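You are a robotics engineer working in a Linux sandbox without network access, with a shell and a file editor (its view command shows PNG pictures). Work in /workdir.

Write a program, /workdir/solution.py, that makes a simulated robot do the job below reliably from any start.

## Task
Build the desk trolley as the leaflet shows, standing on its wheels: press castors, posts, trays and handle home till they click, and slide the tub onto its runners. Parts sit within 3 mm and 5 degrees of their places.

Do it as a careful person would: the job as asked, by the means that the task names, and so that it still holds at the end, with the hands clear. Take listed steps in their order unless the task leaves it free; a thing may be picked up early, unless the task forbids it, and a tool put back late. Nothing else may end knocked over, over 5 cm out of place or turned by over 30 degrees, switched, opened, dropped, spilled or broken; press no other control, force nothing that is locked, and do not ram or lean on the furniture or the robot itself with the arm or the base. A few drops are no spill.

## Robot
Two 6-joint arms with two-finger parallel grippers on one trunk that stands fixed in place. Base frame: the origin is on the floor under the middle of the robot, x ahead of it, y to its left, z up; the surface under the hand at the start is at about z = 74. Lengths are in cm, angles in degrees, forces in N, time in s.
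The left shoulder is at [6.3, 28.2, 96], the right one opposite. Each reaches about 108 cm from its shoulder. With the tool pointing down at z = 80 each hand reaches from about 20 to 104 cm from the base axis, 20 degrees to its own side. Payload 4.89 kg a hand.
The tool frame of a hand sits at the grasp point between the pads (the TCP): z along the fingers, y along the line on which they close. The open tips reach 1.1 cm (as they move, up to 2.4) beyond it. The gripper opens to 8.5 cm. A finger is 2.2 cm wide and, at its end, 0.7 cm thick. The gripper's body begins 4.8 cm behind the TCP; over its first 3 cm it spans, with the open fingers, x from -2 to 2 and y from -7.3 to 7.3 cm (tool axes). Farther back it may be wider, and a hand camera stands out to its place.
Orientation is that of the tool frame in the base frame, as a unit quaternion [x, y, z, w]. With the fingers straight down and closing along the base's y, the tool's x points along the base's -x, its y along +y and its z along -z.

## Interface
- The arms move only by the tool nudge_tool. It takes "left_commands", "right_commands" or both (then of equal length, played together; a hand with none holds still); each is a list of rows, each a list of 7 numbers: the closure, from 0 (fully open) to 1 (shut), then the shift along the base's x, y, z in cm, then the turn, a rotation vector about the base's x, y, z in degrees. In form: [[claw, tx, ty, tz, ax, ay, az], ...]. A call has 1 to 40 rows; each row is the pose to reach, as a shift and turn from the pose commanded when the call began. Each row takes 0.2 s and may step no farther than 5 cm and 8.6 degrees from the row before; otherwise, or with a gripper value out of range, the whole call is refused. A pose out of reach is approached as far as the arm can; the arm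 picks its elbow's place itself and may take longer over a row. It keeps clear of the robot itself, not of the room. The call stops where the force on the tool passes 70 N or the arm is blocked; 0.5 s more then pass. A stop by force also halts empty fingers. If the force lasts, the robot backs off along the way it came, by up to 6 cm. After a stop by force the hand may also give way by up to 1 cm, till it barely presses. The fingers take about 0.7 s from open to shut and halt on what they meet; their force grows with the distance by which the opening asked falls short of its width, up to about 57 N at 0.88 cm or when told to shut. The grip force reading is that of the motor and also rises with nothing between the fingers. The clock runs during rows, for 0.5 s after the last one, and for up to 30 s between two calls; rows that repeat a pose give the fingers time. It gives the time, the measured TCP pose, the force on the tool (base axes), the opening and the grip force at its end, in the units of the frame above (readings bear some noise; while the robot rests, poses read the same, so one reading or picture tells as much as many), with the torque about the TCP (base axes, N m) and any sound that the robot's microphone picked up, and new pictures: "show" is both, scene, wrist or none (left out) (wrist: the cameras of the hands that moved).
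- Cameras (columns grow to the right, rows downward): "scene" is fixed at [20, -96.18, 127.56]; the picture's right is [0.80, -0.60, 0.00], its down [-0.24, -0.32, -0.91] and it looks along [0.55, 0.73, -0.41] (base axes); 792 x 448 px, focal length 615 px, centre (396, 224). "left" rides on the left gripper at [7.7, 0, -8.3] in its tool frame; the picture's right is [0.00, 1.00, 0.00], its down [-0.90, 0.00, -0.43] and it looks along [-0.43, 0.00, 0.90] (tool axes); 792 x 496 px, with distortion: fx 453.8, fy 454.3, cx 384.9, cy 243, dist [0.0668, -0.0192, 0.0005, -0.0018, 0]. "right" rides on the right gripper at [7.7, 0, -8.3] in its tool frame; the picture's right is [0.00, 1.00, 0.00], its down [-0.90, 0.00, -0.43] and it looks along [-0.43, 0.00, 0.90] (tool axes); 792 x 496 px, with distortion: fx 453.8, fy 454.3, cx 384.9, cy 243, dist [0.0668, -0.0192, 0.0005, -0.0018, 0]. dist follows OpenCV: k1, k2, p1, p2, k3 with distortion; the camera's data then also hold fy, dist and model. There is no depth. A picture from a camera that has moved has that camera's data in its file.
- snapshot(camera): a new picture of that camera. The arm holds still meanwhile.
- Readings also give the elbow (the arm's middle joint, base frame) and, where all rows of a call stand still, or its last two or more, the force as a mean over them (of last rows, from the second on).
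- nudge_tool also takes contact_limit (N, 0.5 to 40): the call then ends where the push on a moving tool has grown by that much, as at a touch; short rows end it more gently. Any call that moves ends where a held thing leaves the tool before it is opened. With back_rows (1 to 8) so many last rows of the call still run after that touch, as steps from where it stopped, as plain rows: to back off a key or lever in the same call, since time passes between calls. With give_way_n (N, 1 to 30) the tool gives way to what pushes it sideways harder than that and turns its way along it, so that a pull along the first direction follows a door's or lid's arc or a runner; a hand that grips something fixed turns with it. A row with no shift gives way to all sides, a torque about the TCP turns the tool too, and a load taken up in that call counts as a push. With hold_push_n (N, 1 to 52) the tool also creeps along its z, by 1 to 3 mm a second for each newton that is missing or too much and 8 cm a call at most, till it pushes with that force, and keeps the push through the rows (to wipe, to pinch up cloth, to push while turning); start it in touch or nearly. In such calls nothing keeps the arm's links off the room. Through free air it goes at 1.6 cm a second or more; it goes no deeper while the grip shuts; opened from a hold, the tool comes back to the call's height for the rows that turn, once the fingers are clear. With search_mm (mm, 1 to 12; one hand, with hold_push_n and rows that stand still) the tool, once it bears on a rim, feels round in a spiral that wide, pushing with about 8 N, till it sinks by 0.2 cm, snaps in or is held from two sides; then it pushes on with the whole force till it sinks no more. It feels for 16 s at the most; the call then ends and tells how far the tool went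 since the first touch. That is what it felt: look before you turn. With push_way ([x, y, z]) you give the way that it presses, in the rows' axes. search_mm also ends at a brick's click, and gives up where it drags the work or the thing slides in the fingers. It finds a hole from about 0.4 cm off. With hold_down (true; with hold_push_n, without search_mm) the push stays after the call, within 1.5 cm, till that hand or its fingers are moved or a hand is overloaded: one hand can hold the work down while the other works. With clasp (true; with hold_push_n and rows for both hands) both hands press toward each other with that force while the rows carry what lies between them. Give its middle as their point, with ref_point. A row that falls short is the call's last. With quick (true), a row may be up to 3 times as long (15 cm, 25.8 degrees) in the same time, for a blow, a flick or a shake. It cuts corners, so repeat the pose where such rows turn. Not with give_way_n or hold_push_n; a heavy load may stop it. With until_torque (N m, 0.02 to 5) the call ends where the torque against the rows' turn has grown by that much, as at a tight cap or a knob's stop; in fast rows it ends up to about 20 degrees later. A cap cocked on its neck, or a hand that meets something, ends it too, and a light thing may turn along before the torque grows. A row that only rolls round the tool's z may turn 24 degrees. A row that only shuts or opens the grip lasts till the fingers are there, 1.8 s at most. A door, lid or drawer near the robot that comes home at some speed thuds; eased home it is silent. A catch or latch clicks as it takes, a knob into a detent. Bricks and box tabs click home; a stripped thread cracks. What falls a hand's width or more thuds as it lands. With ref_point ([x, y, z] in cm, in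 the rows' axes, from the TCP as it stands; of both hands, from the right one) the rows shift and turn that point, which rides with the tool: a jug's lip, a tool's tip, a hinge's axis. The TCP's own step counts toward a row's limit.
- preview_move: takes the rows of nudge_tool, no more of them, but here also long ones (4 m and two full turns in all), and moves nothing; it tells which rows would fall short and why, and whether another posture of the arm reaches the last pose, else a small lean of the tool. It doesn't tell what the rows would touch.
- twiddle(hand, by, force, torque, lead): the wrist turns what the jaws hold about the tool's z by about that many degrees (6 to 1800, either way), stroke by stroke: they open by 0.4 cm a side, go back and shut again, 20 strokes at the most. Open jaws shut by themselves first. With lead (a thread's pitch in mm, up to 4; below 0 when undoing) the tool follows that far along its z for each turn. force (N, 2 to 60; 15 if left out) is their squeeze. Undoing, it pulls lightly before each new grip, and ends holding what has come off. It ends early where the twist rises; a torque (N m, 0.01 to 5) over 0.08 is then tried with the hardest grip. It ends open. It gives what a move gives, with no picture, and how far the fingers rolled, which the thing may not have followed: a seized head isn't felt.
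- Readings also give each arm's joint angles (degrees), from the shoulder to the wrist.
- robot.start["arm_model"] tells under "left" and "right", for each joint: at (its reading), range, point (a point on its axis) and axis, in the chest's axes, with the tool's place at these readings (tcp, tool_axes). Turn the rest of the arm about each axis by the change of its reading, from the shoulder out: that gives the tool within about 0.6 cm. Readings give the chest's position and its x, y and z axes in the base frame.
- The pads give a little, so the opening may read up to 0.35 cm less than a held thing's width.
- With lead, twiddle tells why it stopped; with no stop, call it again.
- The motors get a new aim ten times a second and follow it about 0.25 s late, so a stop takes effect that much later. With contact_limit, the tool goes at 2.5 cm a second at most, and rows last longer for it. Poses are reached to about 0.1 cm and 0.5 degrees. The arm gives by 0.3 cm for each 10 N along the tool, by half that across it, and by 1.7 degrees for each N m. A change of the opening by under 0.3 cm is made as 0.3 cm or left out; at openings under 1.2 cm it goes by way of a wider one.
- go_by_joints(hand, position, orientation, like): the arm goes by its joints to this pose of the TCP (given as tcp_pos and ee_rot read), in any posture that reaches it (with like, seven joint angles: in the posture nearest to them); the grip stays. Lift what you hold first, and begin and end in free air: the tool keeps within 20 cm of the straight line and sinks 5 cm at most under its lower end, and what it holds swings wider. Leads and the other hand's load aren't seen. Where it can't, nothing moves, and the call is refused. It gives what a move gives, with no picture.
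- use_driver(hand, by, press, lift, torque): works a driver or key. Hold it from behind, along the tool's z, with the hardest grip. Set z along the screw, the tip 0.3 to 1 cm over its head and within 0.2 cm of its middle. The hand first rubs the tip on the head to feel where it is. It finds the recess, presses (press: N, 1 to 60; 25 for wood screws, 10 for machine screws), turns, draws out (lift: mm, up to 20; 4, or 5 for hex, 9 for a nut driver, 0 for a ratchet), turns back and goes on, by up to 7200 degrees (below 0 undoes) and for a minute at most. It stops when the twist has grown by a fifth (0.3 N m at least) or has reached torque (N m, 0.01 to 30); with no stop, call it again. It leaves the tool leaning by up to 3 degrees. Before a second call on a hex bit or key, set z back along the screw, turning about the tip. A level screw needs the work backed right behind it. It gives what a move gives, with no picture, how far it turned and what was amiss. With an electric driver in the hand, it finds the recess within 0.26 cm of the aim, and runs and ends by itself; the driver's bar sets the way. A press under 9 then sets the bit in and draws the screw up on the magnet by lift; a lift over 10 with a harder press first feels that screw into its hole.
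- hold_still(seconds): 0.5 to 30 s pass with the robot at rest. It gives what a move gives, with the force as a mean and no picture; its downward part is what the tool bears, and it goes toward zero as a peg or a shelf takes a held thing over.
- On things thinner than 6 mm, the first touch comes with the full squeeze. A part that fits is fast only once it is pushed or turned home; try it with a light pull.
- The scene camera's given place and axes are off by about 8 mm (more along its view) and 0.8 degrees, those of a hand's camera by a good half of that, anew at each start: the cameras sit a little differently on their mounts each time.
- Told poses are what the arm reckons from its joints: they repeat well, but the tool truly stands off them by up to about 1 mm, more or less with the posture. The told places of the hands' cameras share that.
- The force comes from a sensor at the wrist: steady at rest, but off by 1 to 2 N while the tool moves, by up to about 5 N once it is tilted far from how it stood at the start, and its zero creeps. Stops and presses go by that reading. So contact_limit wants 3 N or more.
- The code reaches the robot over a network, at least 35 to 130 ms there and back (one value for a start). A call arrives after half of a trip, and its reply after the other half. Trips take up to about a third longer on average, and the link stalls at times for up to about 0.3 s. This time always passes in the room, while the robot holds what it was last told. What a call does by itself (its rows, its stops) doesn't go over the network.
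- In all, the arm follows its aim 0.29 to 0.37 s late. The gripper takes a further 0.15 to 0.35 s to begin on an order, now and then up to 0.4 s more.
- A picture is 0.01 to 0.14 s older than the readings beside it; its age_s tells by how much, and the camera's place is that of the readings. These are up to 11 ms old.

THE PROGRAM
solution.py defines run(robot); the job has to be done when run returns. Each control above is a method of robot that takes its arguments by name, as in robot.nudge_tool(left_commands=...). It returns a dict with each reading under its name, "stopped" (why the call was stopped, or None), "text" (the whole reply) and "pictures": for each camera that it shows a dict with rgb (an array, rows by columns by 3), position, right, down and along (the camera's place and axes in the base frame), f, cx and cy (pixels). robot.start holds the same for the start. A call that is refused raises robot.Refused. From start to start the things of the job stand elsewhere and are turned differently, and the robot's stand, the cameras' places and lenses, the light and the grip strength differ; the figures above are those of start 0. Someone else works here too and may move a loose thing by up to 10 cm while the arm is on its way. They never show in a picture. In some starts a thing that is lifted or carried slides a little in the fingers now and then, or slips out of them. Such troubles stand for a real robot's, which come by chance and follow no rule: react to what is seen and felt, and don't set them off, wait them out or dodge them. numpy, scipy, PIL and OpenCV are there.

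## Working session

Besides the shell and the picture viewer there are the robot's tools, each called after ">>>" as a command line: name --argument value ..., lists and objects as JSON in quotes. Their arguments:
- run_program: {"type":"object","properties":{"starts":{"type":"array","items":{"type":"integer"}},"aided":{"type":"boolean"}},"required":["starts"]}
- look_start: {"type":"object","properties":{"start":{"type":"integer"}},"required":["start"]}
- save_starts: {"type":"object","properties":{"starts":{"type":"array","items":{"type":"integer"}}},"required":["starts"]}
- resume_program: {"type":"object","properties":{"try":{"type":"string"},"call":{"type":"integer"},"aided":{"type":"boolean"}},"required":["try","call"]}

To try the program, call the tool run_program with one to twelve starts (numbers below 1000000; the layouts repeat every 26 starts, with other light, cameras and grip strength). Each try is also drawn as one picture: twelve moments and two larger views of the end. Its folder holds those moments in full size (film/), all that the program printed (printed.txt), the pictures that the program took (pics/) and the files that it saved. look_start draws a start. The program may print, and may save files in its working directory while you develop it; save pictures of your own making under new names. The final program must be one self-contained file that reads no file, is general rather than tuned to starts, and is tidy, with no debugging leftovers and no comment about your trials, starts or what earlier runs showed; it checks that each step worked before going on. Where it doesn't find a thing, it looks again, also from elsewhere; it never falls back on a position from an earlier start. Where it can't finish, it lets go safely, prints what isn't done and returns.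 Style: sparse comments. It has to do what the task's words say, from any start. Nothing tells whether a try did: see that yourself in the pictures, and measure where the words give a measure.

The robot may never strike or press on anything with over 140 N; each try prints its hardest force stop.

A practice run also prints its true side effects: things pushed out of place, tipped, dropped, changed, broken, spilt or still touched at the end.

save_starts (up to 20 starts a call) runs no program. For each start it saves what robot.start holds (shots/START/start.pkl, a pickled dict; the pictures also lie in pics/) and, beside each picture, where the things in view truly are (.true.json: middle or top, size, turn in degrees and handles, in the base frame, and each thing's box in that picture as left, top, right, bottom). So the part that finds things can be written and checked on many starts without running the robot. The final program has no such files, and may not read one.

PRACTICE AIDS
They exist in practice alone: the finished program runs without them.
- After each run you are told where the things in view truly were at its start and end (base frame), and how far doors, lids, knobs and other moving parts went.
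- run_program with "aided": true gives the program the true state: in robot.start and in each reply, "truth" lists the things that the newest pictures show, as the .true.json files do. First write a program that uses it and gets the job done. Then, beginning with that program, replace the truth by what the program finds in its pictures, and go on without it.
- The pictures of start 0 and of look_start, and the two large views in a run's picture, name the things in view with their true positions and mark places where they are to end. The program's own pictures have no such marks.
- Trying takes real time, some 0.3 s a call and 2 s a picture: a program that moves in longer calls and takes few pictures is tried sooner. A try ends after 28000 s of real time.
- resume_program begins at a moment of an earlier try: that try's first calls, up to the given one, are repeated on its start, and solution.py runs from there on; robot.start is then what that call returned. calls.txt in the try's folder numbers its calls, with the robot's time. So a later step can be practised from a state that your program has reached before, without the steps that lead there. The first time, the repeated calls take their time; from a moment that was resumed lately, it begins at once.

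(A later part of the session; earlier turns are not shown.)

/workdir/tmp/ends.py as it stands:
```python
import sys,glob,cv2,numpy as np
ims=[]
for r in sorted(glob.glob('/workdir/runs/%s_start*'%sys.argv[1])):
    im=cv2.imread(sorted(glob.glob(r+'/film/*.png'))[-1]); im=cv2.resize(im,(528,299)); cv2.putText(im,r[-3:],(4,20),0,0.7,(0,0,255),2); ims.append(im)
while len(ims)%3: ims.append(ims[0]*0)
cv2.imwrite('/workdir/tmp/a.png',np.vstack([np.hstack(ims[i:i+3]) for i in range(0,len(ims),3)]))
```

>>> run_program --starts '[499,500,501,503,504,505,506,507,508,509,510,511]'

```text
start 499: the program ran to its end; ended at 1521 s after 832 calls; force stops 0; side effects: none; picture: runs/108_start499/film.png
truly, at the start (base frame, cm): 
truly, at the end (base frame, cm): desk trolley base middle [78.8, -6.5, 80.4], turned 91.0 degrees; small hanging tub middle [78.7, -6.5, 97.0], turned -89.0 degrees; small castor middle [72.9, 2.6, 78.2], turned 137.0 degrees; small castor middle [73.3, -15.8, 78.2], turned -137.0 degrees; short post middle [72.9, 2.6, 95.5], turned 169.0 degrees; short post middle [84.7, -15.6, 95.5], turned 4.0 degrees; short post middle [72.9, 2.6, 85.4], turned 34.0 degrees; short post middle [73.3, -15.8, 85.4], turned -152.0 degrees; desk trolley shelf middle [78.8, -6.5, 90.5], turned 91.0 degrees; desk trolley top middle [78.8, -6.5, 100.1], turned -89.0 degrees; small push handle middle [79.0, -16.9, 104.4], turned -89.0 degrees; short post middle [84.3, 2.9, 95.5], turned -70.0 degrees; short post middle [73.2, -15.8, 95.5], turned 154.0 degrees; short post middle [84.3, 2.9, 85.4], turned -144.0 degrees; short post middle [84.7, -15.5, 85.4], turned 20.0 degrees; post block middle [69.9, 28.4, 74.9], turned -87.0 degrees
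The trolley is built.

start 500: the program ran to its end; ended at 1570 s after 891 calls; force stops 0; side effects: none; picture: runs/108_start500/film.png
truly, at the start (base frame, cm): desk trolley base middle [86.5, -6.5, 75.3], turned -90.0 degrees; small hanging tub middle [80.6, -48.2, 75.8], turned -99.0 degrees; small castor middle [88.3, -32.4, 74.7], turned 53.0 degrees; small castor middle [67.8, 2.0, 74.7], turned -177.0 degrees; small castor middle [70.3, -39.5, 74.7], turned -81.0 degrees; short post middle [71.2, 33.1, 79.5], turned -85.0 degrees; short post middle [71.6, 28.1, 79.5], turned -85.0 degrees; short post middle [72.0, 23.1, 79.5], turned -85.0 degrees; short post middle [72.4, 18.1, 79.5], turned -85.0 degrees; desk trolley shelf middle [96.4, 29.3, 75.3], turned -27.0 degrees; desk trolley top middle [101.1, -42.4, 75.8], turned -68.0 degrees; small push handle middle [67.0, -8.3, 75.7], turned 176.0 degrees; short post middle [76.6, 33.5, 79.5], turned -85.0 degrees; short post middle [77.0, 28.5, 79.5], turned -85.0 degrees; short post middle [77.4, 23.6, 79.5], turned -85.0 degrees; short post middle [77.8, 18.6, 79.5], turned -85.0 degrees
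truly, at the end (base frame, cm): desk trolley base middle [84.0, -7.3, 80.4], turned 91.0 degrees; small hanging tub middle [83.9, -7.3, 97.0], turned 91.0 degrees; small castor middle [78.5, -16.6, 78.2], turned -133.0 degrees; small castor middle [78.1, 1.8, 78.2], turned 135.0 degrees; short post middle [78.1, 1.8, 95.5], turned 52.0 degrees; short post middle [89.9, -16.4, 95.5], turned -174.0 degrees; short post middle [78.1, 1.8, 85.4], turned 34.0 degrees; short post middle [78.5, -16.6, 85.4], turned 20.0 degrees; desk trolley shelf middle [84.0, -7.3, 90.5], turned -89.0 degrees; desk trolley top middle [84.0, -7.3, 100.1], turned -89.0 degrees; small push handle middle [84.2, -17.7, 104.4], turned -89.0 degrees; short post middle [78.5, -16.6, 95.5], turned -54.0 degrees; short post middle [89.9, -16.4, 85.4], turned 169.0 degrees; castor block middle [74.5, -27.0, 74.8], turned -90.0 degrees
truly, parts that move: small castor wheel turns from 0 (shut) to 360 (open) degrees: -1 at the start, -1 to -1 on the way, -1 at the end; small castor hood turns from 0 (shut) to 360 (open) degrees: 0 at the start, -138.6 to 105.3 on the way, -14 at the end
the tub is not where it was
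The trolley is built.

start 501: the program ran to its end; ended at 1712 s after 950 calls; force stops 0; side effects: none; picture: runs/108_start501/film.png
truly, at the start (base frame, cm): desk trolley base middle [81.5, -6.5, 75.3], turned -90.0 degrees; small hanging tub middle [70.2, -48.2, 75.8], turned 65.0 degrees; small castor middle [66.2, -1.3, 74.7], turned -55.0 degrees; small castor middle [68.6, 4.2, 74.6], turned 99.0 degrees; small castor middle [78.3, -23.9, 74.7], turned 96.0 degrees; small castor middle [92.6, -6.7, 75.3], turned -164.0 degrees; short post middle [63.7, 35.4, 79.5], turned -85.0 degrees; short post middle [64.2, 30.5, 79.5], turned -85.0 degrees; short post middle [64.6, 25.5, 79.5], turned -85.0 degrees; short post middle [65.1, 20.5, 79.5], turned -85.0 degrees; desk trolley shelf middle [99.2, 21.8, 75.3], turned -5.0 degrees; desk trolley top middle [89.0, -39.6, 75.8], turned -86.0 degrees; small push handle middle [82.2, 14.8, 75.9], turned -168.0 degrees; short post middle [69.1, 35.9, 79.5], turned -85.0 degrees; short post middle [69.6, 30.9, 79.5], turned -85.0 degrees; short post middle [70.0, 26.0, 79.5], turned -85.0 degrees
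truly, at the end (base frame, cm): desk trolley base middle [79.1, -6.5, 80.4], turned 92.0 degrees; small castor middle [73.1, 2.5, 78.2], turned 143.0 degrees; small castor middle [73.7, -15.9, 78.2], turned -134.0 degrees; short post middle [73.1, 2.5, 95.5], turned -66.0 degrees; short post middle [73.7, -15.9, 95.5], turned 36.0 degrees; short post middle [73.1, 2.5, 85.4], turned -8.0 degrees; short post middle [73.7, -15.9, 85.4], turned -112.0 degrees; desk trolley shelf middle [79.1, -6.5, 90.5], turned 92.0 degrees; desk trolley top middle [79.1, -6.5, 100.1], turned -88.0 degrees; small push handle middle [79.4, -17.0, 104.4], turned -88.0 degrees; post block middle [67.1, 28.2, 74.9], turned -85.0 degrees; castor block middle [69.5, -27.0, 74.8], turned -90.0 degrees
the fingers didn't get to the handle
the fingers didn't get to the handle
The trolley is built.

start 503: the program ran to its end; ended at 1681 s after 910 calls; force stops 0; side effects: none; picture: runs/108_start503/film.png
truly, at the start (base frame, cm): desk trolley base middle [76.5, -6.5, 75.3], turned -90.0 degrees; small hanging tub middle [65.5, -45.9, 75.8], turned -122.0 degrees; small castor middle [86.1, -22.2, 75.3], turned -124.0 degrees; small castor middle [56.9, -26.7, 74.7], turned 112.0 degrees; small castor middle [65.1, -8.3, 74.7], turned 83.0 degrees; short post middle [60.0, 34.6, 79.5], turned -83.0 degrees; short post middle [60.7, 29.7, 79.5], turned -83.0 degrees; short post middle [61.3, 24.7, 79.5], turned -83.0 degrees; short post middle [62.0, 19.8, 79.5], turned -83.0 degrees; desk trolley shelf middle [82.9, 29.5, 75.3], turned 108.0 degrees; desk trolley top middle [85.5, -36.8, 75.8], turned -106.0 degrees; small push handle middle [61.8,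 6.2, 76.0], turned 18.0 degrees; short post middle [65.4, 35.3, 79.5], turned -83.0 degrees; short post middle [66.0, 30.4, 79.5], turned -83.0 degrees; short post middle [66.7, 25.4, 79.5], turned -83.0 degrees; short post middle [67.3, 20.4, 79.5], turned -83.0 degrees
truly, at the end (base frame, cm): desk trolley base middle [74.8, -7.3, 80.4], turned 92.0 degrees; small hanging tub middle [74.8, -7.2, 97.0], turned 92.0 degrees; small castor middle [68.8, 1.7, 78.2], turned 144.0 degrees; small castor middle [69.5, -16.7, 78.2], turned -175.0 degrees; small castor middle [80.9, -16.3, 78.2], turned -48.0 degrees; short post middle [68.8, 1.7, 95.5], turned 100.0 degrees; short post middle [69.5, -16.7, 95.5], turned 117.0 degrees; short post middle [68.8, 1.7, 85.4], turned 23.0 degrees; short post middle [69.5, -16.7, 85.4], turned 159.0 degrees; desk trolley shelf middle [74.8, -7.3, 90.5], turned -88.0 degrees; desk trolley top middle [74.8, -7.3, 100.1], turned -88.0 degrees; small push handle middle [75.2, -17.7, 104.4], turned -88.0 degrees; short post middle [80.2, 2.1, 95.5], turned 10.0 degrees; short post middle [80.2, 2.1, 85.4], turned 8.0 degrees; short post middle [80.9, -16.3, 85.4], turned 39.0 degrees; post block middle [63.7, 27.5, 74.9], turned -83.0 degrees
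truly, parts that move: small castor wheel turns from 0 (shut) to 360 (open) degrees: 2.2 at the start, -27.7 to 84.7 on the way, 2.1 at the end; small castor hood turns from 0 (shut) to 360 (open) degrees: -0.2 at the start, -160.6 to 62.7 on the way, 14.5 at the end; small castor hood turns from 0 (shut) to 360 (open) degrees: -9.2 at the start, -9.2 to -9.2 on the way, -9.2 at the end; small castor hood turns from 0 (shut) to 360 (open) degrees: -105.9 at the start, -105.9 to -105.9 on the way, -105.9 at the end; small castor hood turns from 0 (shut) to 360 (open) degrees: -108.2 at the start, -108.2 to -108.2 on the way, -108.2 at the end; small castor hood turns from 0 (shut) to 360 (open) degrees: -7.8 at the start, -7.8 to -7.8 on the way, -7.8 at the end; small castor hood turns from 0 (shut) to 360 (open) degrees: 56.1 at the start, 56.1 to 56.2 on the way, 56.2 at the end; small castor hood turns from 0 (shut) to 360 (open) degrees: 6.3 at the start, 6.3 to 7.4 on the way, 7.3 at the end
The trolley is built.

start 504: the program ran to its end; ended at 1493 s after 858 calls; force stops 0; side effects: none; picture: runs/108_start504/film.png
truly, at the start (base frame, cm): desk trolley base middle [86.5, -6.5, 75.3], turned -90.0 degrees; small hanging tub middle [81.7, -48.5, 75.8], turned -90.0 degrees; small castor middle [87.4, -25.9, 74.7], turned -66.0 degrees; small castor middle [69.5, -3.3, 74.7], turned -34.0 degrees; short post middle [71.1, 39.0, 79.5], turned -98.0 degrees; short post middle [70.3, 34.0, 79.5], turned -98.0 degrees; short post middle [69.6, 29.1, 79.5], turned -98.0 degrees; short post middle [68.9, 24.1, 79.5], turned -98.0 degrees; desk trolley shelf middle [101.3, 36.0, 75.3], turned -42.0 degrees; desk trolley top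 middle [107.9, -40.6, 75.8], turned -175.0 degrees; small push handle middle [87.7, 10.2, 78.3], turned -106.0 degrees; short post middle [76.4, 38.2, 79.5], turned -98.0 degrees; short post middle [75.7, 33.2, 79.5], turned -98.0 degrees; short post middle [75.0, 28.3, 79.5], turned -98.0 degrees; short post middle [74.3, 23.4, 79.5], turned -98.0 degrees; post block middle [72.7, 31.2, 74.9], turned -98.0 degrees
truly, at the end (base frame, cm): desk trolley base middle [84.0, -4.4, 80.4], turned 89.0 degrees; small hanging tub middle [83.9, -4.4, 97.0], turned 89.0 degrees; small castor middle [78.5, 4.9, 78.2], turned 138.0 degrees; small castor middle [78.1, -13.5, 78.2], turned -32.0 degrees; short post middle [78.5, 4.9, 95.5], turned -39.0 degrees; short post middle [89.5, -13.7, 95.5], turned -40.0 degrees; short post middle [78.5, 4.9, 85.4], turned 82.0 degrees; desk trolley shelf middle [84.0, -4.4, 90.5], turned -91.0 degrees; desk trolley top middle [84.0, -4.4, 100.1], turned -91.0 degrees; small push handle middle [83.8, -14.8, 104.4], turned -91.0 degrees; short post middle [78.1, -13.5, 95.5], turned -55.0 degrees; short post middle [78.1, -13.5, 85.4], turned -85.0 degrees; short post middle [89.5, -13.7, 85.4], turned -173.0 degrees; post block middle [72.6, 31.3, 74.9], turned -98.0 degrees; castor block middle [74.5, -27.0, 74.8], turned -90.0 degrees
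truly, parts that move: small castor wheel turns from 0 (shut) to 360 (open) degrees: -1 at the start, -13.9 to 78.9 on the way, 49.1 at the end; small castor hood turns from 0 (shut) to 360 (open) degrees: 0 at the start, -125.4 to 17.4 on the way, -36.5 at the end; small castor hood turns from 0 (shut) to 360 (open) degrees: -83.2 at the start, -83.2 to -83.2 on the way, -83.2 at the end; small castor hood turns from 0 (shut) to 360 (open) degrees: 16.4 at the start, 16.4 to 16.4 on the way, 16.4 at the end; small castor hood turns from 0 (shut) to 360 (open) degrees: -85.4 at the start, -85.4 to -85.4 on the way, -85.4 at the end; small castor hood turns from 0 (shut) to 360 (open) degrees: 14 at the start, 14 to 14.1 on the way, 14.1 at the end; small castor hood turns from 0 (shut) to 360 (open) degrees: -85.3 at the start, -85.3 to -85.3 on the way, -85.3 at the end; small castor hood turns from 0 (shut) to 360 (open) degrees: 14.1 at the start, 14.1 to 14.1 on the way, 14.1 at the end
The trolley is built.

start 505: the program ran to its end; ended at 1578 s after 914 calls; force stops 0; side effects: none; picture: runs/108_start505/film.png
truly, at the start (base frame, cm): desk trolley base middle [86.5, -6.5, 75.3], turned -90.0 degrees; small hanging tub middle [81.3, -46.9, 75.8], turned -81.0 degrees; small castor middle [73.0, -16.8, 74.7], turned 162.0 degrees; small castor middle [75.6, -6.2, 74.7], turned -92.0 degrees; short post middle [73.6, 38.6, 79.5], turned -89.0 degrees; short post middle [73.8, 33.6, 79.5], turned -89.0 degrees; short post middle [73.9, 28.6, 79.5], turned -89.0 degrees; short post middle [74.0, 23.6, 79.5], turned -89.0 degrees; desk trolley shelf middle [97.1, 28.4, 75.3], turned -102.0 degrees; desk trolley top middle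 [105.2, -42.0, 75.8], turned -150.0 degrees; small push handle middle [67.7, 5.1, 75.4], turned -130.0 degrees; short post middle [79.0, 38.7, 79.5], turned -89.0 degrees; short post middle [79.2, 33.7, 79.5], turned -89.0 degrees; short post middle [79.3, 28.7, 79.5], turned -89.0 degrees; short post middle [79.4, 23.7, 79.5], turned -89.0 degrees; small castor wheel middle [70.4, -16.0, 75.7], turned to -0.2 degrees (shut 0.0, open 360.0)
truly, at the end (base frame, cm): desk trolley base middle [84.4, -6.9, 80.4], turned 93.0 degrees; small hanging tub middle [84.4, -6.9, 97.0], turned 93.0 degrees; small castor middle [78.3, 2.0, 78.2], turned 136.0 degrees; small castor middle [79.2, -16.4, 78.2], turned -121.0 degrees; short post middle [78.3, 2.0, 95.5], turned 140.0 degrees; short post middle [90.5, -15.9, 95.5], turned -72.0 degrees; short post middle [78.3, 2.0, 85.4], turned 110.0 degrees; short post middle [90.5, -15.9, 85.4], turned 4.0 degrees; desk trolley shelf middle [84.4, -6.9, 90.5], turned -87.0 degrees; desk trolley top middle [84.4, -6.9, 100.1], turned -87.0 degrees; small push handle middle [84.9, -17.3, 104.4], turned -87.0 degrees; short post middle [79.2, -16.4, 95.5], turned -56.0 degrees; short post middle [79.2, -16.4, 85.4], turned 64.0 degrees; post block middle [76.5, 31.2, 74.9], turned -89.0 degrees; castor block middle [74.5, -27.0, 74.8], turned -90.0 degrees
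truly, parts that move: small castor wheel turns from 0 (shut) to 360 (open) degrees: -0.2 at the start, -2.2 to 88.2 on the way, 88.2 at the end; small castor hood turns from 0 (shut) to 360 (open) degrees: 0 at the start, -147.8 to 126 on the way, 2.7 at the end; small castor hood turns from 0 (shut) to 360 (open) degrees: 114.6 at the start, 112.1 to 114.6 on the way, 112.1 at the end; small castor hood turns from 0 (shut) to 360 (open) degrees: 11.8 at the start, 10.2 to 11.8 on the way, 10.6 at the end; small castor hood turns from 0 (shut) to 360 (open) degrees: 112.1 at the start, 112.1 to 112.1 on the way, 112.1 at the end; small castor hood turns from 0 (shut) to 360 (open) degrees: 10.7 at the start, 10.7 to 10.7 on the way, 10.7 at the end; small castor hood turns from 0 (shut) to 360 (open) degrees: 112.1 at the start, 112.1 to 112.1 on the way, 112.1 at the end; small castor hood turns from 0 (shut) to 360 (open) degrees: 10.7 at the start, 10.7 to 10.7 on the way, 10.7 at the end
The trolley is built.

start 506: the program ran to its end; ended at 1527 s after 866 calls; force stops 0; side effects: none; picture: runs/108_start506/film.png
truly, at the start (base frame, cm): desk trolley base middle [81.5, -6.5, 75.3], turned -90.0 degrees; small hanging tub middle [74.6, -45.2, 75.8], turned -126.0 degrees; small castor middle [64.9, -16.2, 74.7], turned -66.0 degrees; small castor middle [84.0, -25.5, 74.7], turned 87.0 degrees; small castor middle [69.1, -12.3, 74.7], turned -101.0 degrees; small castor middle [69.3, 0.0, 74.7], turned 154.0 degrees; short post middle [71.5, 32.9, 79.5], turned -86.0 degrees; short post middle [71.8, 27.9, 79.5], turned -86.0 degrees; short post middle [72.1, 22.9, 79.5], turned -86.0 degrees; short post middle [72.5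, 17.9, 79.5], turned -86.0 degrees; desk trolley shelf middle [90.1, 19.1, 75.3], turned -86.0 degrees; desk trolley top middle [97.8, -36.0, 75.8], turned 77.0 degrees; small push handle middle [70.9, 8.8, 78.3], turned -89.0 degrees; short post middle [76.9, 33.2, 79.5], turned -86.0 degrees; short post middle [77.2, 28.2, 79.5], turned -86.0 degrees; short post middle [77.5, 23.2, 79.5], turned -86.0 degrees
truly, at the end (base frame, cm): desk trolley base middle [79.2, -6.2, 80.4], turned 93.0 degrees; small hanging tub middle [79.1, -6.0, 97.0], turned 93.0 degrees; small castor middle [74.0, -15.6, 78.2], turned -138.0 degrees; small castor middle [73.0, 2.7, 78.2], turned 142.0 degrees; small castor middle [85.4, -15.0, 78.2], turned -42.0 degrees; short post middle [73.0, 2.7, 95.5], turned 97.0 degrees; short post middle [85.4, -15.0, 95.5], turned 173.0 degrees; short post middle [73.0, 2.7, 85.4], turned -84.0 degrees; short post middle [74.0, -15.6, 85.4], turned -83.0 degrees; desk trolley shelf middle [79.2, -6.2, 90.5], turned -87.0 degrees; desk trolley top middle [79.2, -6.2, 100.1], turned -87.0 degrees; small push handle middle [79.7, -16.6, 104.4], turned -87.0 degrees; short post middle [84.4, 3.3, 95.5], turned 39.0 degrees; short post middle [74.0, -15.6, 95.5], turned -112.0 degrees; short post middle [84.4, 3.3, 85.4], turned -99.0 degrees; short post middle [85.4, -15.0, 85.4], turned 153.0 degrees
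The trolley is built.

start 507: the program ran to its end; ended at 1920 s after 1033 calls; force stops 0; side effects: none; picture: runs/108_start507/film.png
truly, at the start (base frame, cm): desk trolley base middle [86.5, -16.5, 75.3], turned -90.0 degrees; small hanging tub middle [73.9, -53.4, 75.8], turned -91.0 degrees; small castor middle [83.6, -32.2, 74.7], turned -125.0 degrees; small castor middle [69.0, -22.9, 74.7], turned -106.0 degrees; small castor middle [87.7, -31.6, 74.7], turned 74.0 degrees; short post middle [75.3, 24.0, 79.5], turned -103.0 degrees; short post middle [74.2, 19.2, 79.5], turned -103.0 degrees; short post middle [73.1, 14.3, 79.5], turned -103.0 degrees; short post middle [72.0, 9.4, 79.5], turned -103.0 degrees; desk trolley shelf middle [93.2, 19.5, 75.3], turned 93.0 degrees; desk trolley top middle [94.4, -55.3, 75.8], turned 88.0 degrees; small push handle middle [82.3, -0.9, 78.3], turned -89.0 degrees; short post middle [80.5, 22.8, 79.5], turned -103.0 degrees; short post middle [79.4, 18.0, 79.5], turned -103.0 degrees; short post middle [78.3, 13.1, 79.5], turned -103.0 degrees; short post middle [77.2, 8.2, 79.5], turned -103.0 degrees
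truly, at the end (base frame, cm): desk trolley base middle [84.6, -16.0, 80.4], turned 90.0 degrees; small hanging tub middle [84.5, -16.0, 97.0], turned -90.0 degrees; small castor middle [78.8, -6.8, 78.2], turned 141.0 degrees; short post middle [78.9, -25.2, 95.5], turned 132.0 degrees; short post middle [78.8, -6.8, 85.4], turned 77.0 degrees; short post middle [78.9, -25.2, 85.4], turned 15.0 degrees; desk trolley shelf middle [84.6, -16.0, 90.5], turned 90.0 degrees; desk trolley top middle [84.6, -16.0, 100.1], turned -90.0 degrees; small push handle middle [84.6, -26.4, 104.4], turned -90.0 degrees; short post middle [78.8, -6.8, 95.5], turned 164.0 degrees; short post middle [90.3, -25.2, 95.5], turned -13.0 degrees; short post middle [90.3, -25.2, 85.3], turned -131.0 degrees; castor block middle [74.5, -37.0, 74.8], turned -90.0 degrees
truly, parts that move: small castor hood turns from 0 (shut) to 360 (open) degrees: 0 at the start, -164 to 113 on the way, 91.4 at the end; small castor wheel turns from 0 (shut) to 360 (open) degrees: 3.5 at the start, -1 to 79.4 on the way, 38.3 at the end; small castor hood turns from 0 (shut) to 360 (open) degrees: 21.8 at the start, 21.8 to 21.8 on the way, 21.8 at the end; small castor hood turns from 0 (shut) to 360 (open) degrees: 109.4 at the start, 109.4 to 109.4 on the way, 109.4 at the end; small castor hood turns from 0 (shut) to 360 (open) degrees: -113.5 at the start, -113.5 to -113.5 on the way, -113.5 at the end; small castor hood turns from 0 (shut) to 360 (open) degrees: 9.5 at the start, 9.5 to 9.5 on the way, 9.5 at the end; small castor hood turns from 0 (shut) to 360 (open) degrees: 103.7 at the start, 100.6 to 103.7 on the way, 100.6 at the end; small castor hood turns from 0 (shut) to 360 (open) degrees: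 -124.9 at the start, -124.9 to -124.9 on the way, -124.9 at the end
the shelf slipped out of the fingers
the shelf slipped out of the fingers
the tub slipped out of the fingers
The trolley is built.

start 508: the program ran to its end; ended at 1812 s after 1018 calls; force stops 0; side effects: none; picture: runs/108_start508/film.png
truly, at the start (base frame, cm): desk trolley base middle [86.5, -16.5, 75.3], turned -90.0 degrees; small hanging tub middle [87.2, -61.3, 75.8], turned -91.0 degrees; small castor middle [76.2, -23.2, 74.6], turned 9.0 degrees; small castor middle [72.9, -16.9, 74.7], turned -61.0 degrees; small castor middle [71.3, -8.1, 74.7], turned -116.0 degrees; small castor middle [74.5, -47.2, 74.6], turned 99.0 degrees; short post middle [70.8, 25.9, 79.5], turned -91.0 degrees; short post middle [70.8, 20.9, 79.5], turned -91.0 degrees; short post middle [70.7, 15.9, 79.5], turned -91.0 degrees; short post middle [70.6, 10.9, 79.5], turned -91.0 degrees; desk trolley shelf middle [101.6, 19.3, 75.3], turned -37.0 degrees; desk trolley top middle [93.7, -39.9, 75.8], turned 96.0 degrees; small push handle middle [100.7, -15.9, 75.7], turned 3.0 degrees; short post middle [76.2, 25.9, 79.5], turned -91.0 degrees; short post middle [76.2, 20.9, 79.5], turned -91.0 degrees; short post middle [76.1, 15.9, 79.5], turned -91.0 degrees
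truly, at the end (base frame, cm): desk trolley base middle [84.6, -16.2, 80.4], turned 90.0 degrees; small hanging tub middle [84.5, -16.3, 97.0], turned -90.0 degrees; small castor middle [78.9, -7.0, 78.2], turned 141.0 degrees; short post middle [78.9, -7.0, 95.5], turned -105.0 degrees; short post middle [78.8, -25.4, 95.5], turned -61.0 degrees; short post middle [78.9, -7.0, 85.4], turned 120.0 degrees; short post middle [78.9, -25.4, 85.4], turned 28.0 degrees; desk trolley shelf middle [84.6, -16.2, 90.5], turned -90.0 degrees; desk trolley top middle [84.6, -16.2, 100.1], turned 90.0 degrees; small push handle middle [84.6, -5.8, 104.4], turned 90.0 degrees; short post middle [90.3, -7.0, 95.5], turned -62.0 degrees; short post middle [90.2, -25.4, 95.5], turned -12.0 degrees; short post middle [90.3, -7.0, 85.4], turned -18.0 degrees; short post middle [90.3, -25.4, 85.4], turned -29.0 degrees; castor block middle [74.5, -37.0, 74.8], turned -90.0 degrees
truly, parts that move: small castor hood turns from 0 (shut) to 360 (open) degrees: 0.1 at the start, -153.9 to 102.5 on the way, -24.7 at the end; small castor wheel turns from 0 (shut) to 360 (open) degrees: -0.2 at the start, -3.3 to 85.6 on the way, 84.2 at the end; small castor hood turns from 0 (shut) to 360 (open) degrees: -37.3 at the start, -37.3 to -37.3 on the way, -37.3 at the end; small castor hood turns from 0 (shut) to 360 (open) degrees: 4.2 at the start, 4.2 to 4.2 on the way, 4.2 at the end; small castor hood turns from 0 (shut) to 360 (open) degrees: -121.1 at the start, -122.1 to -121.1 on the way, -122.1 at the end; small castor hood turns from 0 (shut) to 360 (open) degrees: 100.7 at the start, 99.2 to 100.7 on the way, 99.2 at the end; small castor hood turns from 0 (shut) to 360 (open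) degrees: -125.6 at the start, -125.9 to -125.6 on the way, -125.7 at the end; small castor hood turns from 0 (shut) to 360 (open) degrees: 96.3 at the start, 96.1 to 97.2 on the way, 97.2 at the end
the castor is not where it was
The trolley is built.

start 509: the program ran to its end; ended at 2053 s after 1172 calls; force stops 0; side effects: none; picture: runs/108_start509/film.png
truly, at the start (base frame, cm): desk trolley base middle [81.5, -11.5, 75.3], turned -90.0 degrees; small hanging tub middle [70.2, -52.6, 75.8], turned -83.0 degrees; small castor middle [93.1, -15.8, 74.7], turned -114.0 degrees; small castor middle [91.1, -25.5, 74.7], turned 54.0 degrees; small castor middle [65.5, -9.8, 74.7], turned 95.0 degrees; small castor middle [69.1, -21.6, 74.6], turned -69.0 degrees; short post middle [66.1, 33.6, 79.5], turned -78.0 degrees; short post middle [67.2, 28.7, 79.5], turned -78.0 degrees; short post middle [68.2, 23.8, 79.5], turned -78.0 degrees; short post middle [69.3, 18.9, 79.5], turned -78.0 degrees; desk trolley shelf middle [96.5, 29.2, 75.3], turned 53.0 degrees; desk trolley top middle [91.8, -49.9, 75.8], turned -16.0 degrees; small push handle middle [63.8, 5.1, 75.7], turned -163.0 degrees; short post middle [71.4, 34.7, 79.5], turned -78.0 degrees; short post middle [72.4, 29.8, 79.5], turned -78.0 degrees; short post middle [73.5, 24.9, 79.5], turned -78.0 degrees
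truly, at the end (base frame, cm): desk trolley base middle [78.6, -10.2, 80.4], turned 91.0 degrees; small hanging tub middle [78.5, -10.2, 97.0], turned -89.0 degrees; small castor middle [72.7, -1.1, 78.2], turned 132.0 degrees; small castor middle [73.1, -19.5, 78.2], turned -147.0 degrees; short post middle [72.7, -1.1, 95.5], turned 13.0 degrees; short post middle [72.7, -1.1, 85.4], turned -14.0 degrees; short post middle [73.1, -19.5, 85.4], turned 150.0 degrees; desk trolley shelf middle [78.6, -10.2, 90.5], turned 91.0 degrees; desk trolley top middle [78.6, -10.2, 100.1], turned -89.0 degrees; short post middle [73.0, -19.5, 95.5], turned 64.0 degrees; short post middle [84.1, -0.9, 85.4], turned -92.0 degrees; castor block middle [69.5, -32.0, 74.8], turned -90.0 degrees; post block middle [70.3, 26.8, 74.9], turned -78.0 degrees
the fingers missed the castor
the base slipped out of the fingers
The trolley is built.

start 510: the program ran to its end; ended at 1641 s after 911 calls; force stops 0; side effects: none; picture: runs/108_start510/film.png
truly, at the start (base frame, cm): desk trolley base middle [81.5, -11.5, 75.3], turned -90.0 degrees; small hanging tub middle [70.8, -52.1, 75.8], turned -101.0 degrees; small castor middle [69.5, -15.7, 74.7], turned 103.0 degrees; small castor middle [69.1, -4.8, 74.7], turned 105.0 degrees; small castor middle [62.0, -38.4, 74.7], turned -87.0 degrees; small castor middle [98.6, -12.6, 74.7], turned 139.0 degrees; short post middle [69.0, 30.2, 79.5], turned -82.0 degrees; short post middle [69.6, 25.2, 79.5], turned -82.0 degrees; short post middle [70.3, 20.3, 79.5], turned -82.0 degrees; short post middle [71.0, 15.3, 79.5], turned -82.0 degrees; desk trolley shelf middle [94.6, 28.6, 75.3], turned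 22.0 degrees; desk trolley top middle [91.3, -46.0, 75.8], turned 112.0 degrees; small push handle middle [78.4, 4.7, 78.3], turned -86.0 degrees; short post middle [74.3, 30.9, 79.5], turned -82.0 degrees; short post middle [75.0, 25.9, 79.5], turned -82.0 degrees; short post middle [75.7, 21.0, 79.5], turned -82.0 degrees
truly, at the end (base frame, cm): desk trolley base middle [78.8, -11.5, 80.4], turned 89.0 degrees; small hanging tub middle [78.8, -11.6, 97.0], turned 89.0 degrees; small castor middle [73.2, -2.3, 78.2], turned 126.0 degrees; small castor middle [73.0, -20.7, 78.2], turned -136.0 degrees; short post middle [73.2, -2.3, 95.5], turned -53.0 degrees; short post middle [73.0, -20.7, 95.5], turned -39.0 degrees; short post middle [73.2, -2.3, 85.4], turned 7.0 degrees; short post middle [73.0, -20.7, 85.4], turned -94.0 degrees; desk trolley shelf middle [78.8, -11.5, 90.5], turned 89.0 degrees; desk trolley top middle [78.8, -11.5, 100.1], turned -91.0 degrees; small push handle middle [78.7, -21.9, 104.4], turned -91.0 degrees; short post middle [84.4, -20.8, 95.5], turned -36.0 degrees; short post middle [84.4, -20.8, 85.4], turned 22.0 degrees; castor block middle [69.5, -32.0, 74.8], turned -90.0 degrees
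The trolley is built.

start 511: the program ran to its end; ended at 1730 s after 939 calls; force stops 0; side effects: none; picture: runs/108_start511/film.png
truly, at the start (base frame, cm): desk trolley base middle [86.5, -1.5, 75.3], turned -90.0 degrees; small hanging tub middle [73.9, -50.7, 75.8], turned -167.0 degrees; small castor middle [75.7, -3.7, 74.7], turned -77.0 degrees; small castor middle [77.5, -33.6, 74.7], turned -139.0 degrees; small castor middle [65.1, -23.4, 74.6], turned 19.0 degrees; small castor middle [70.1, 0.1, 74.7], turned -80.0 degrees; short post middle [71.2, 42.9, 79.5], turned -96.0 degrees; short post middle [70.7, 37.9, 79.5], turned -96.0 degrees; short post middle [70.2, 32.9, 79.5], turned -96.0 degrees; short post middle [69.7, 28.0, 79.5], turned -96.0 degrees; desk trolley shelf middle [98.2, 36.1, 75.3], turned 68.0 degrees; desk trolley top middle [95.1, -29.7, 75.8], turned -22.0 degrees; small push handle middle [101.7, 9.6, 75.7], turned -22.0 degrees; short post middle [76.6, 42.3, 79.5], turned -96.0 degrees; short post middle [76.1, 37.4, 79.5], turned -96.0 degrees; short post middle [75.6, 32.4, 79.5], turned -96.0 degrees
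truly, at the end (base frame, cm): desk trolley base middle [83.6, -1.2, 80.4], turned 89.0 degrees; small hanging tub middle [83.5, -1.0, 97.0], turned 89.0 degrees; small castor middle [78.0, 8.1, 78.2], turned 135.0 degrees; small castor middle [77.7, -10.3, 78.2], turned -137.0 degrees; short post middle [78.0, 8.1, 95.5], turned 23.0 degrees; short post middle [89.4, 7.9, 95.5], turned 158.0 degrees; short post middle [78.0, 8.1, 85.4], turned 24.0 degrees; short post middle [89.1, -10.5, 85.4], turned -69.0 degrees; desk trolley shelf middle [83.6, -1.2, 90.5], turned 89.0 degrees; desk trolley top middle [83.6, -1.2, 100.1], turned -91.0 degrees; small push handle middle [83.3, -11.6, 104.4], turned -91.0 degrees; short post middle [77.7, -10.2, 85.4], turned -173.0 degrees; short post middle [89.4, 7.9, 85.4], turned -109.0 degrees; post block middle [73.2, 35.2, 74.9], turned -96.0 degrees
the castor is not where it was
the handle slipped out of the fingers
The trolley is built.
```

```bash
cd /workdir; python3 tmp/ends.py 108; cp tmp/a.png tmp/b.png
python3 - <<'E'
import glob,cv2,numpy as np
rows=[]
for s in (501,509):
    f=sorted(glob.glob(f'runs/108_start{s}/pics/*.png'),key=lambda p:int(p.split('/')[-1].split('_')[0]))[-3:]
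    ims=[]
    for p in f:
        im=cv2.resize(cv2.imread(p)[::-1,::-1],(660,413)); cv2.putText(im,f'{s} '+p.split('/')[-1],(5,20),0,.7,(0,0,255),2); ims.append(im)
    rows.append(np.hstack(ims))
cv2.imwrite('tmp/a.png',np.vstack(rows))
E
```

```text
(no output)
```

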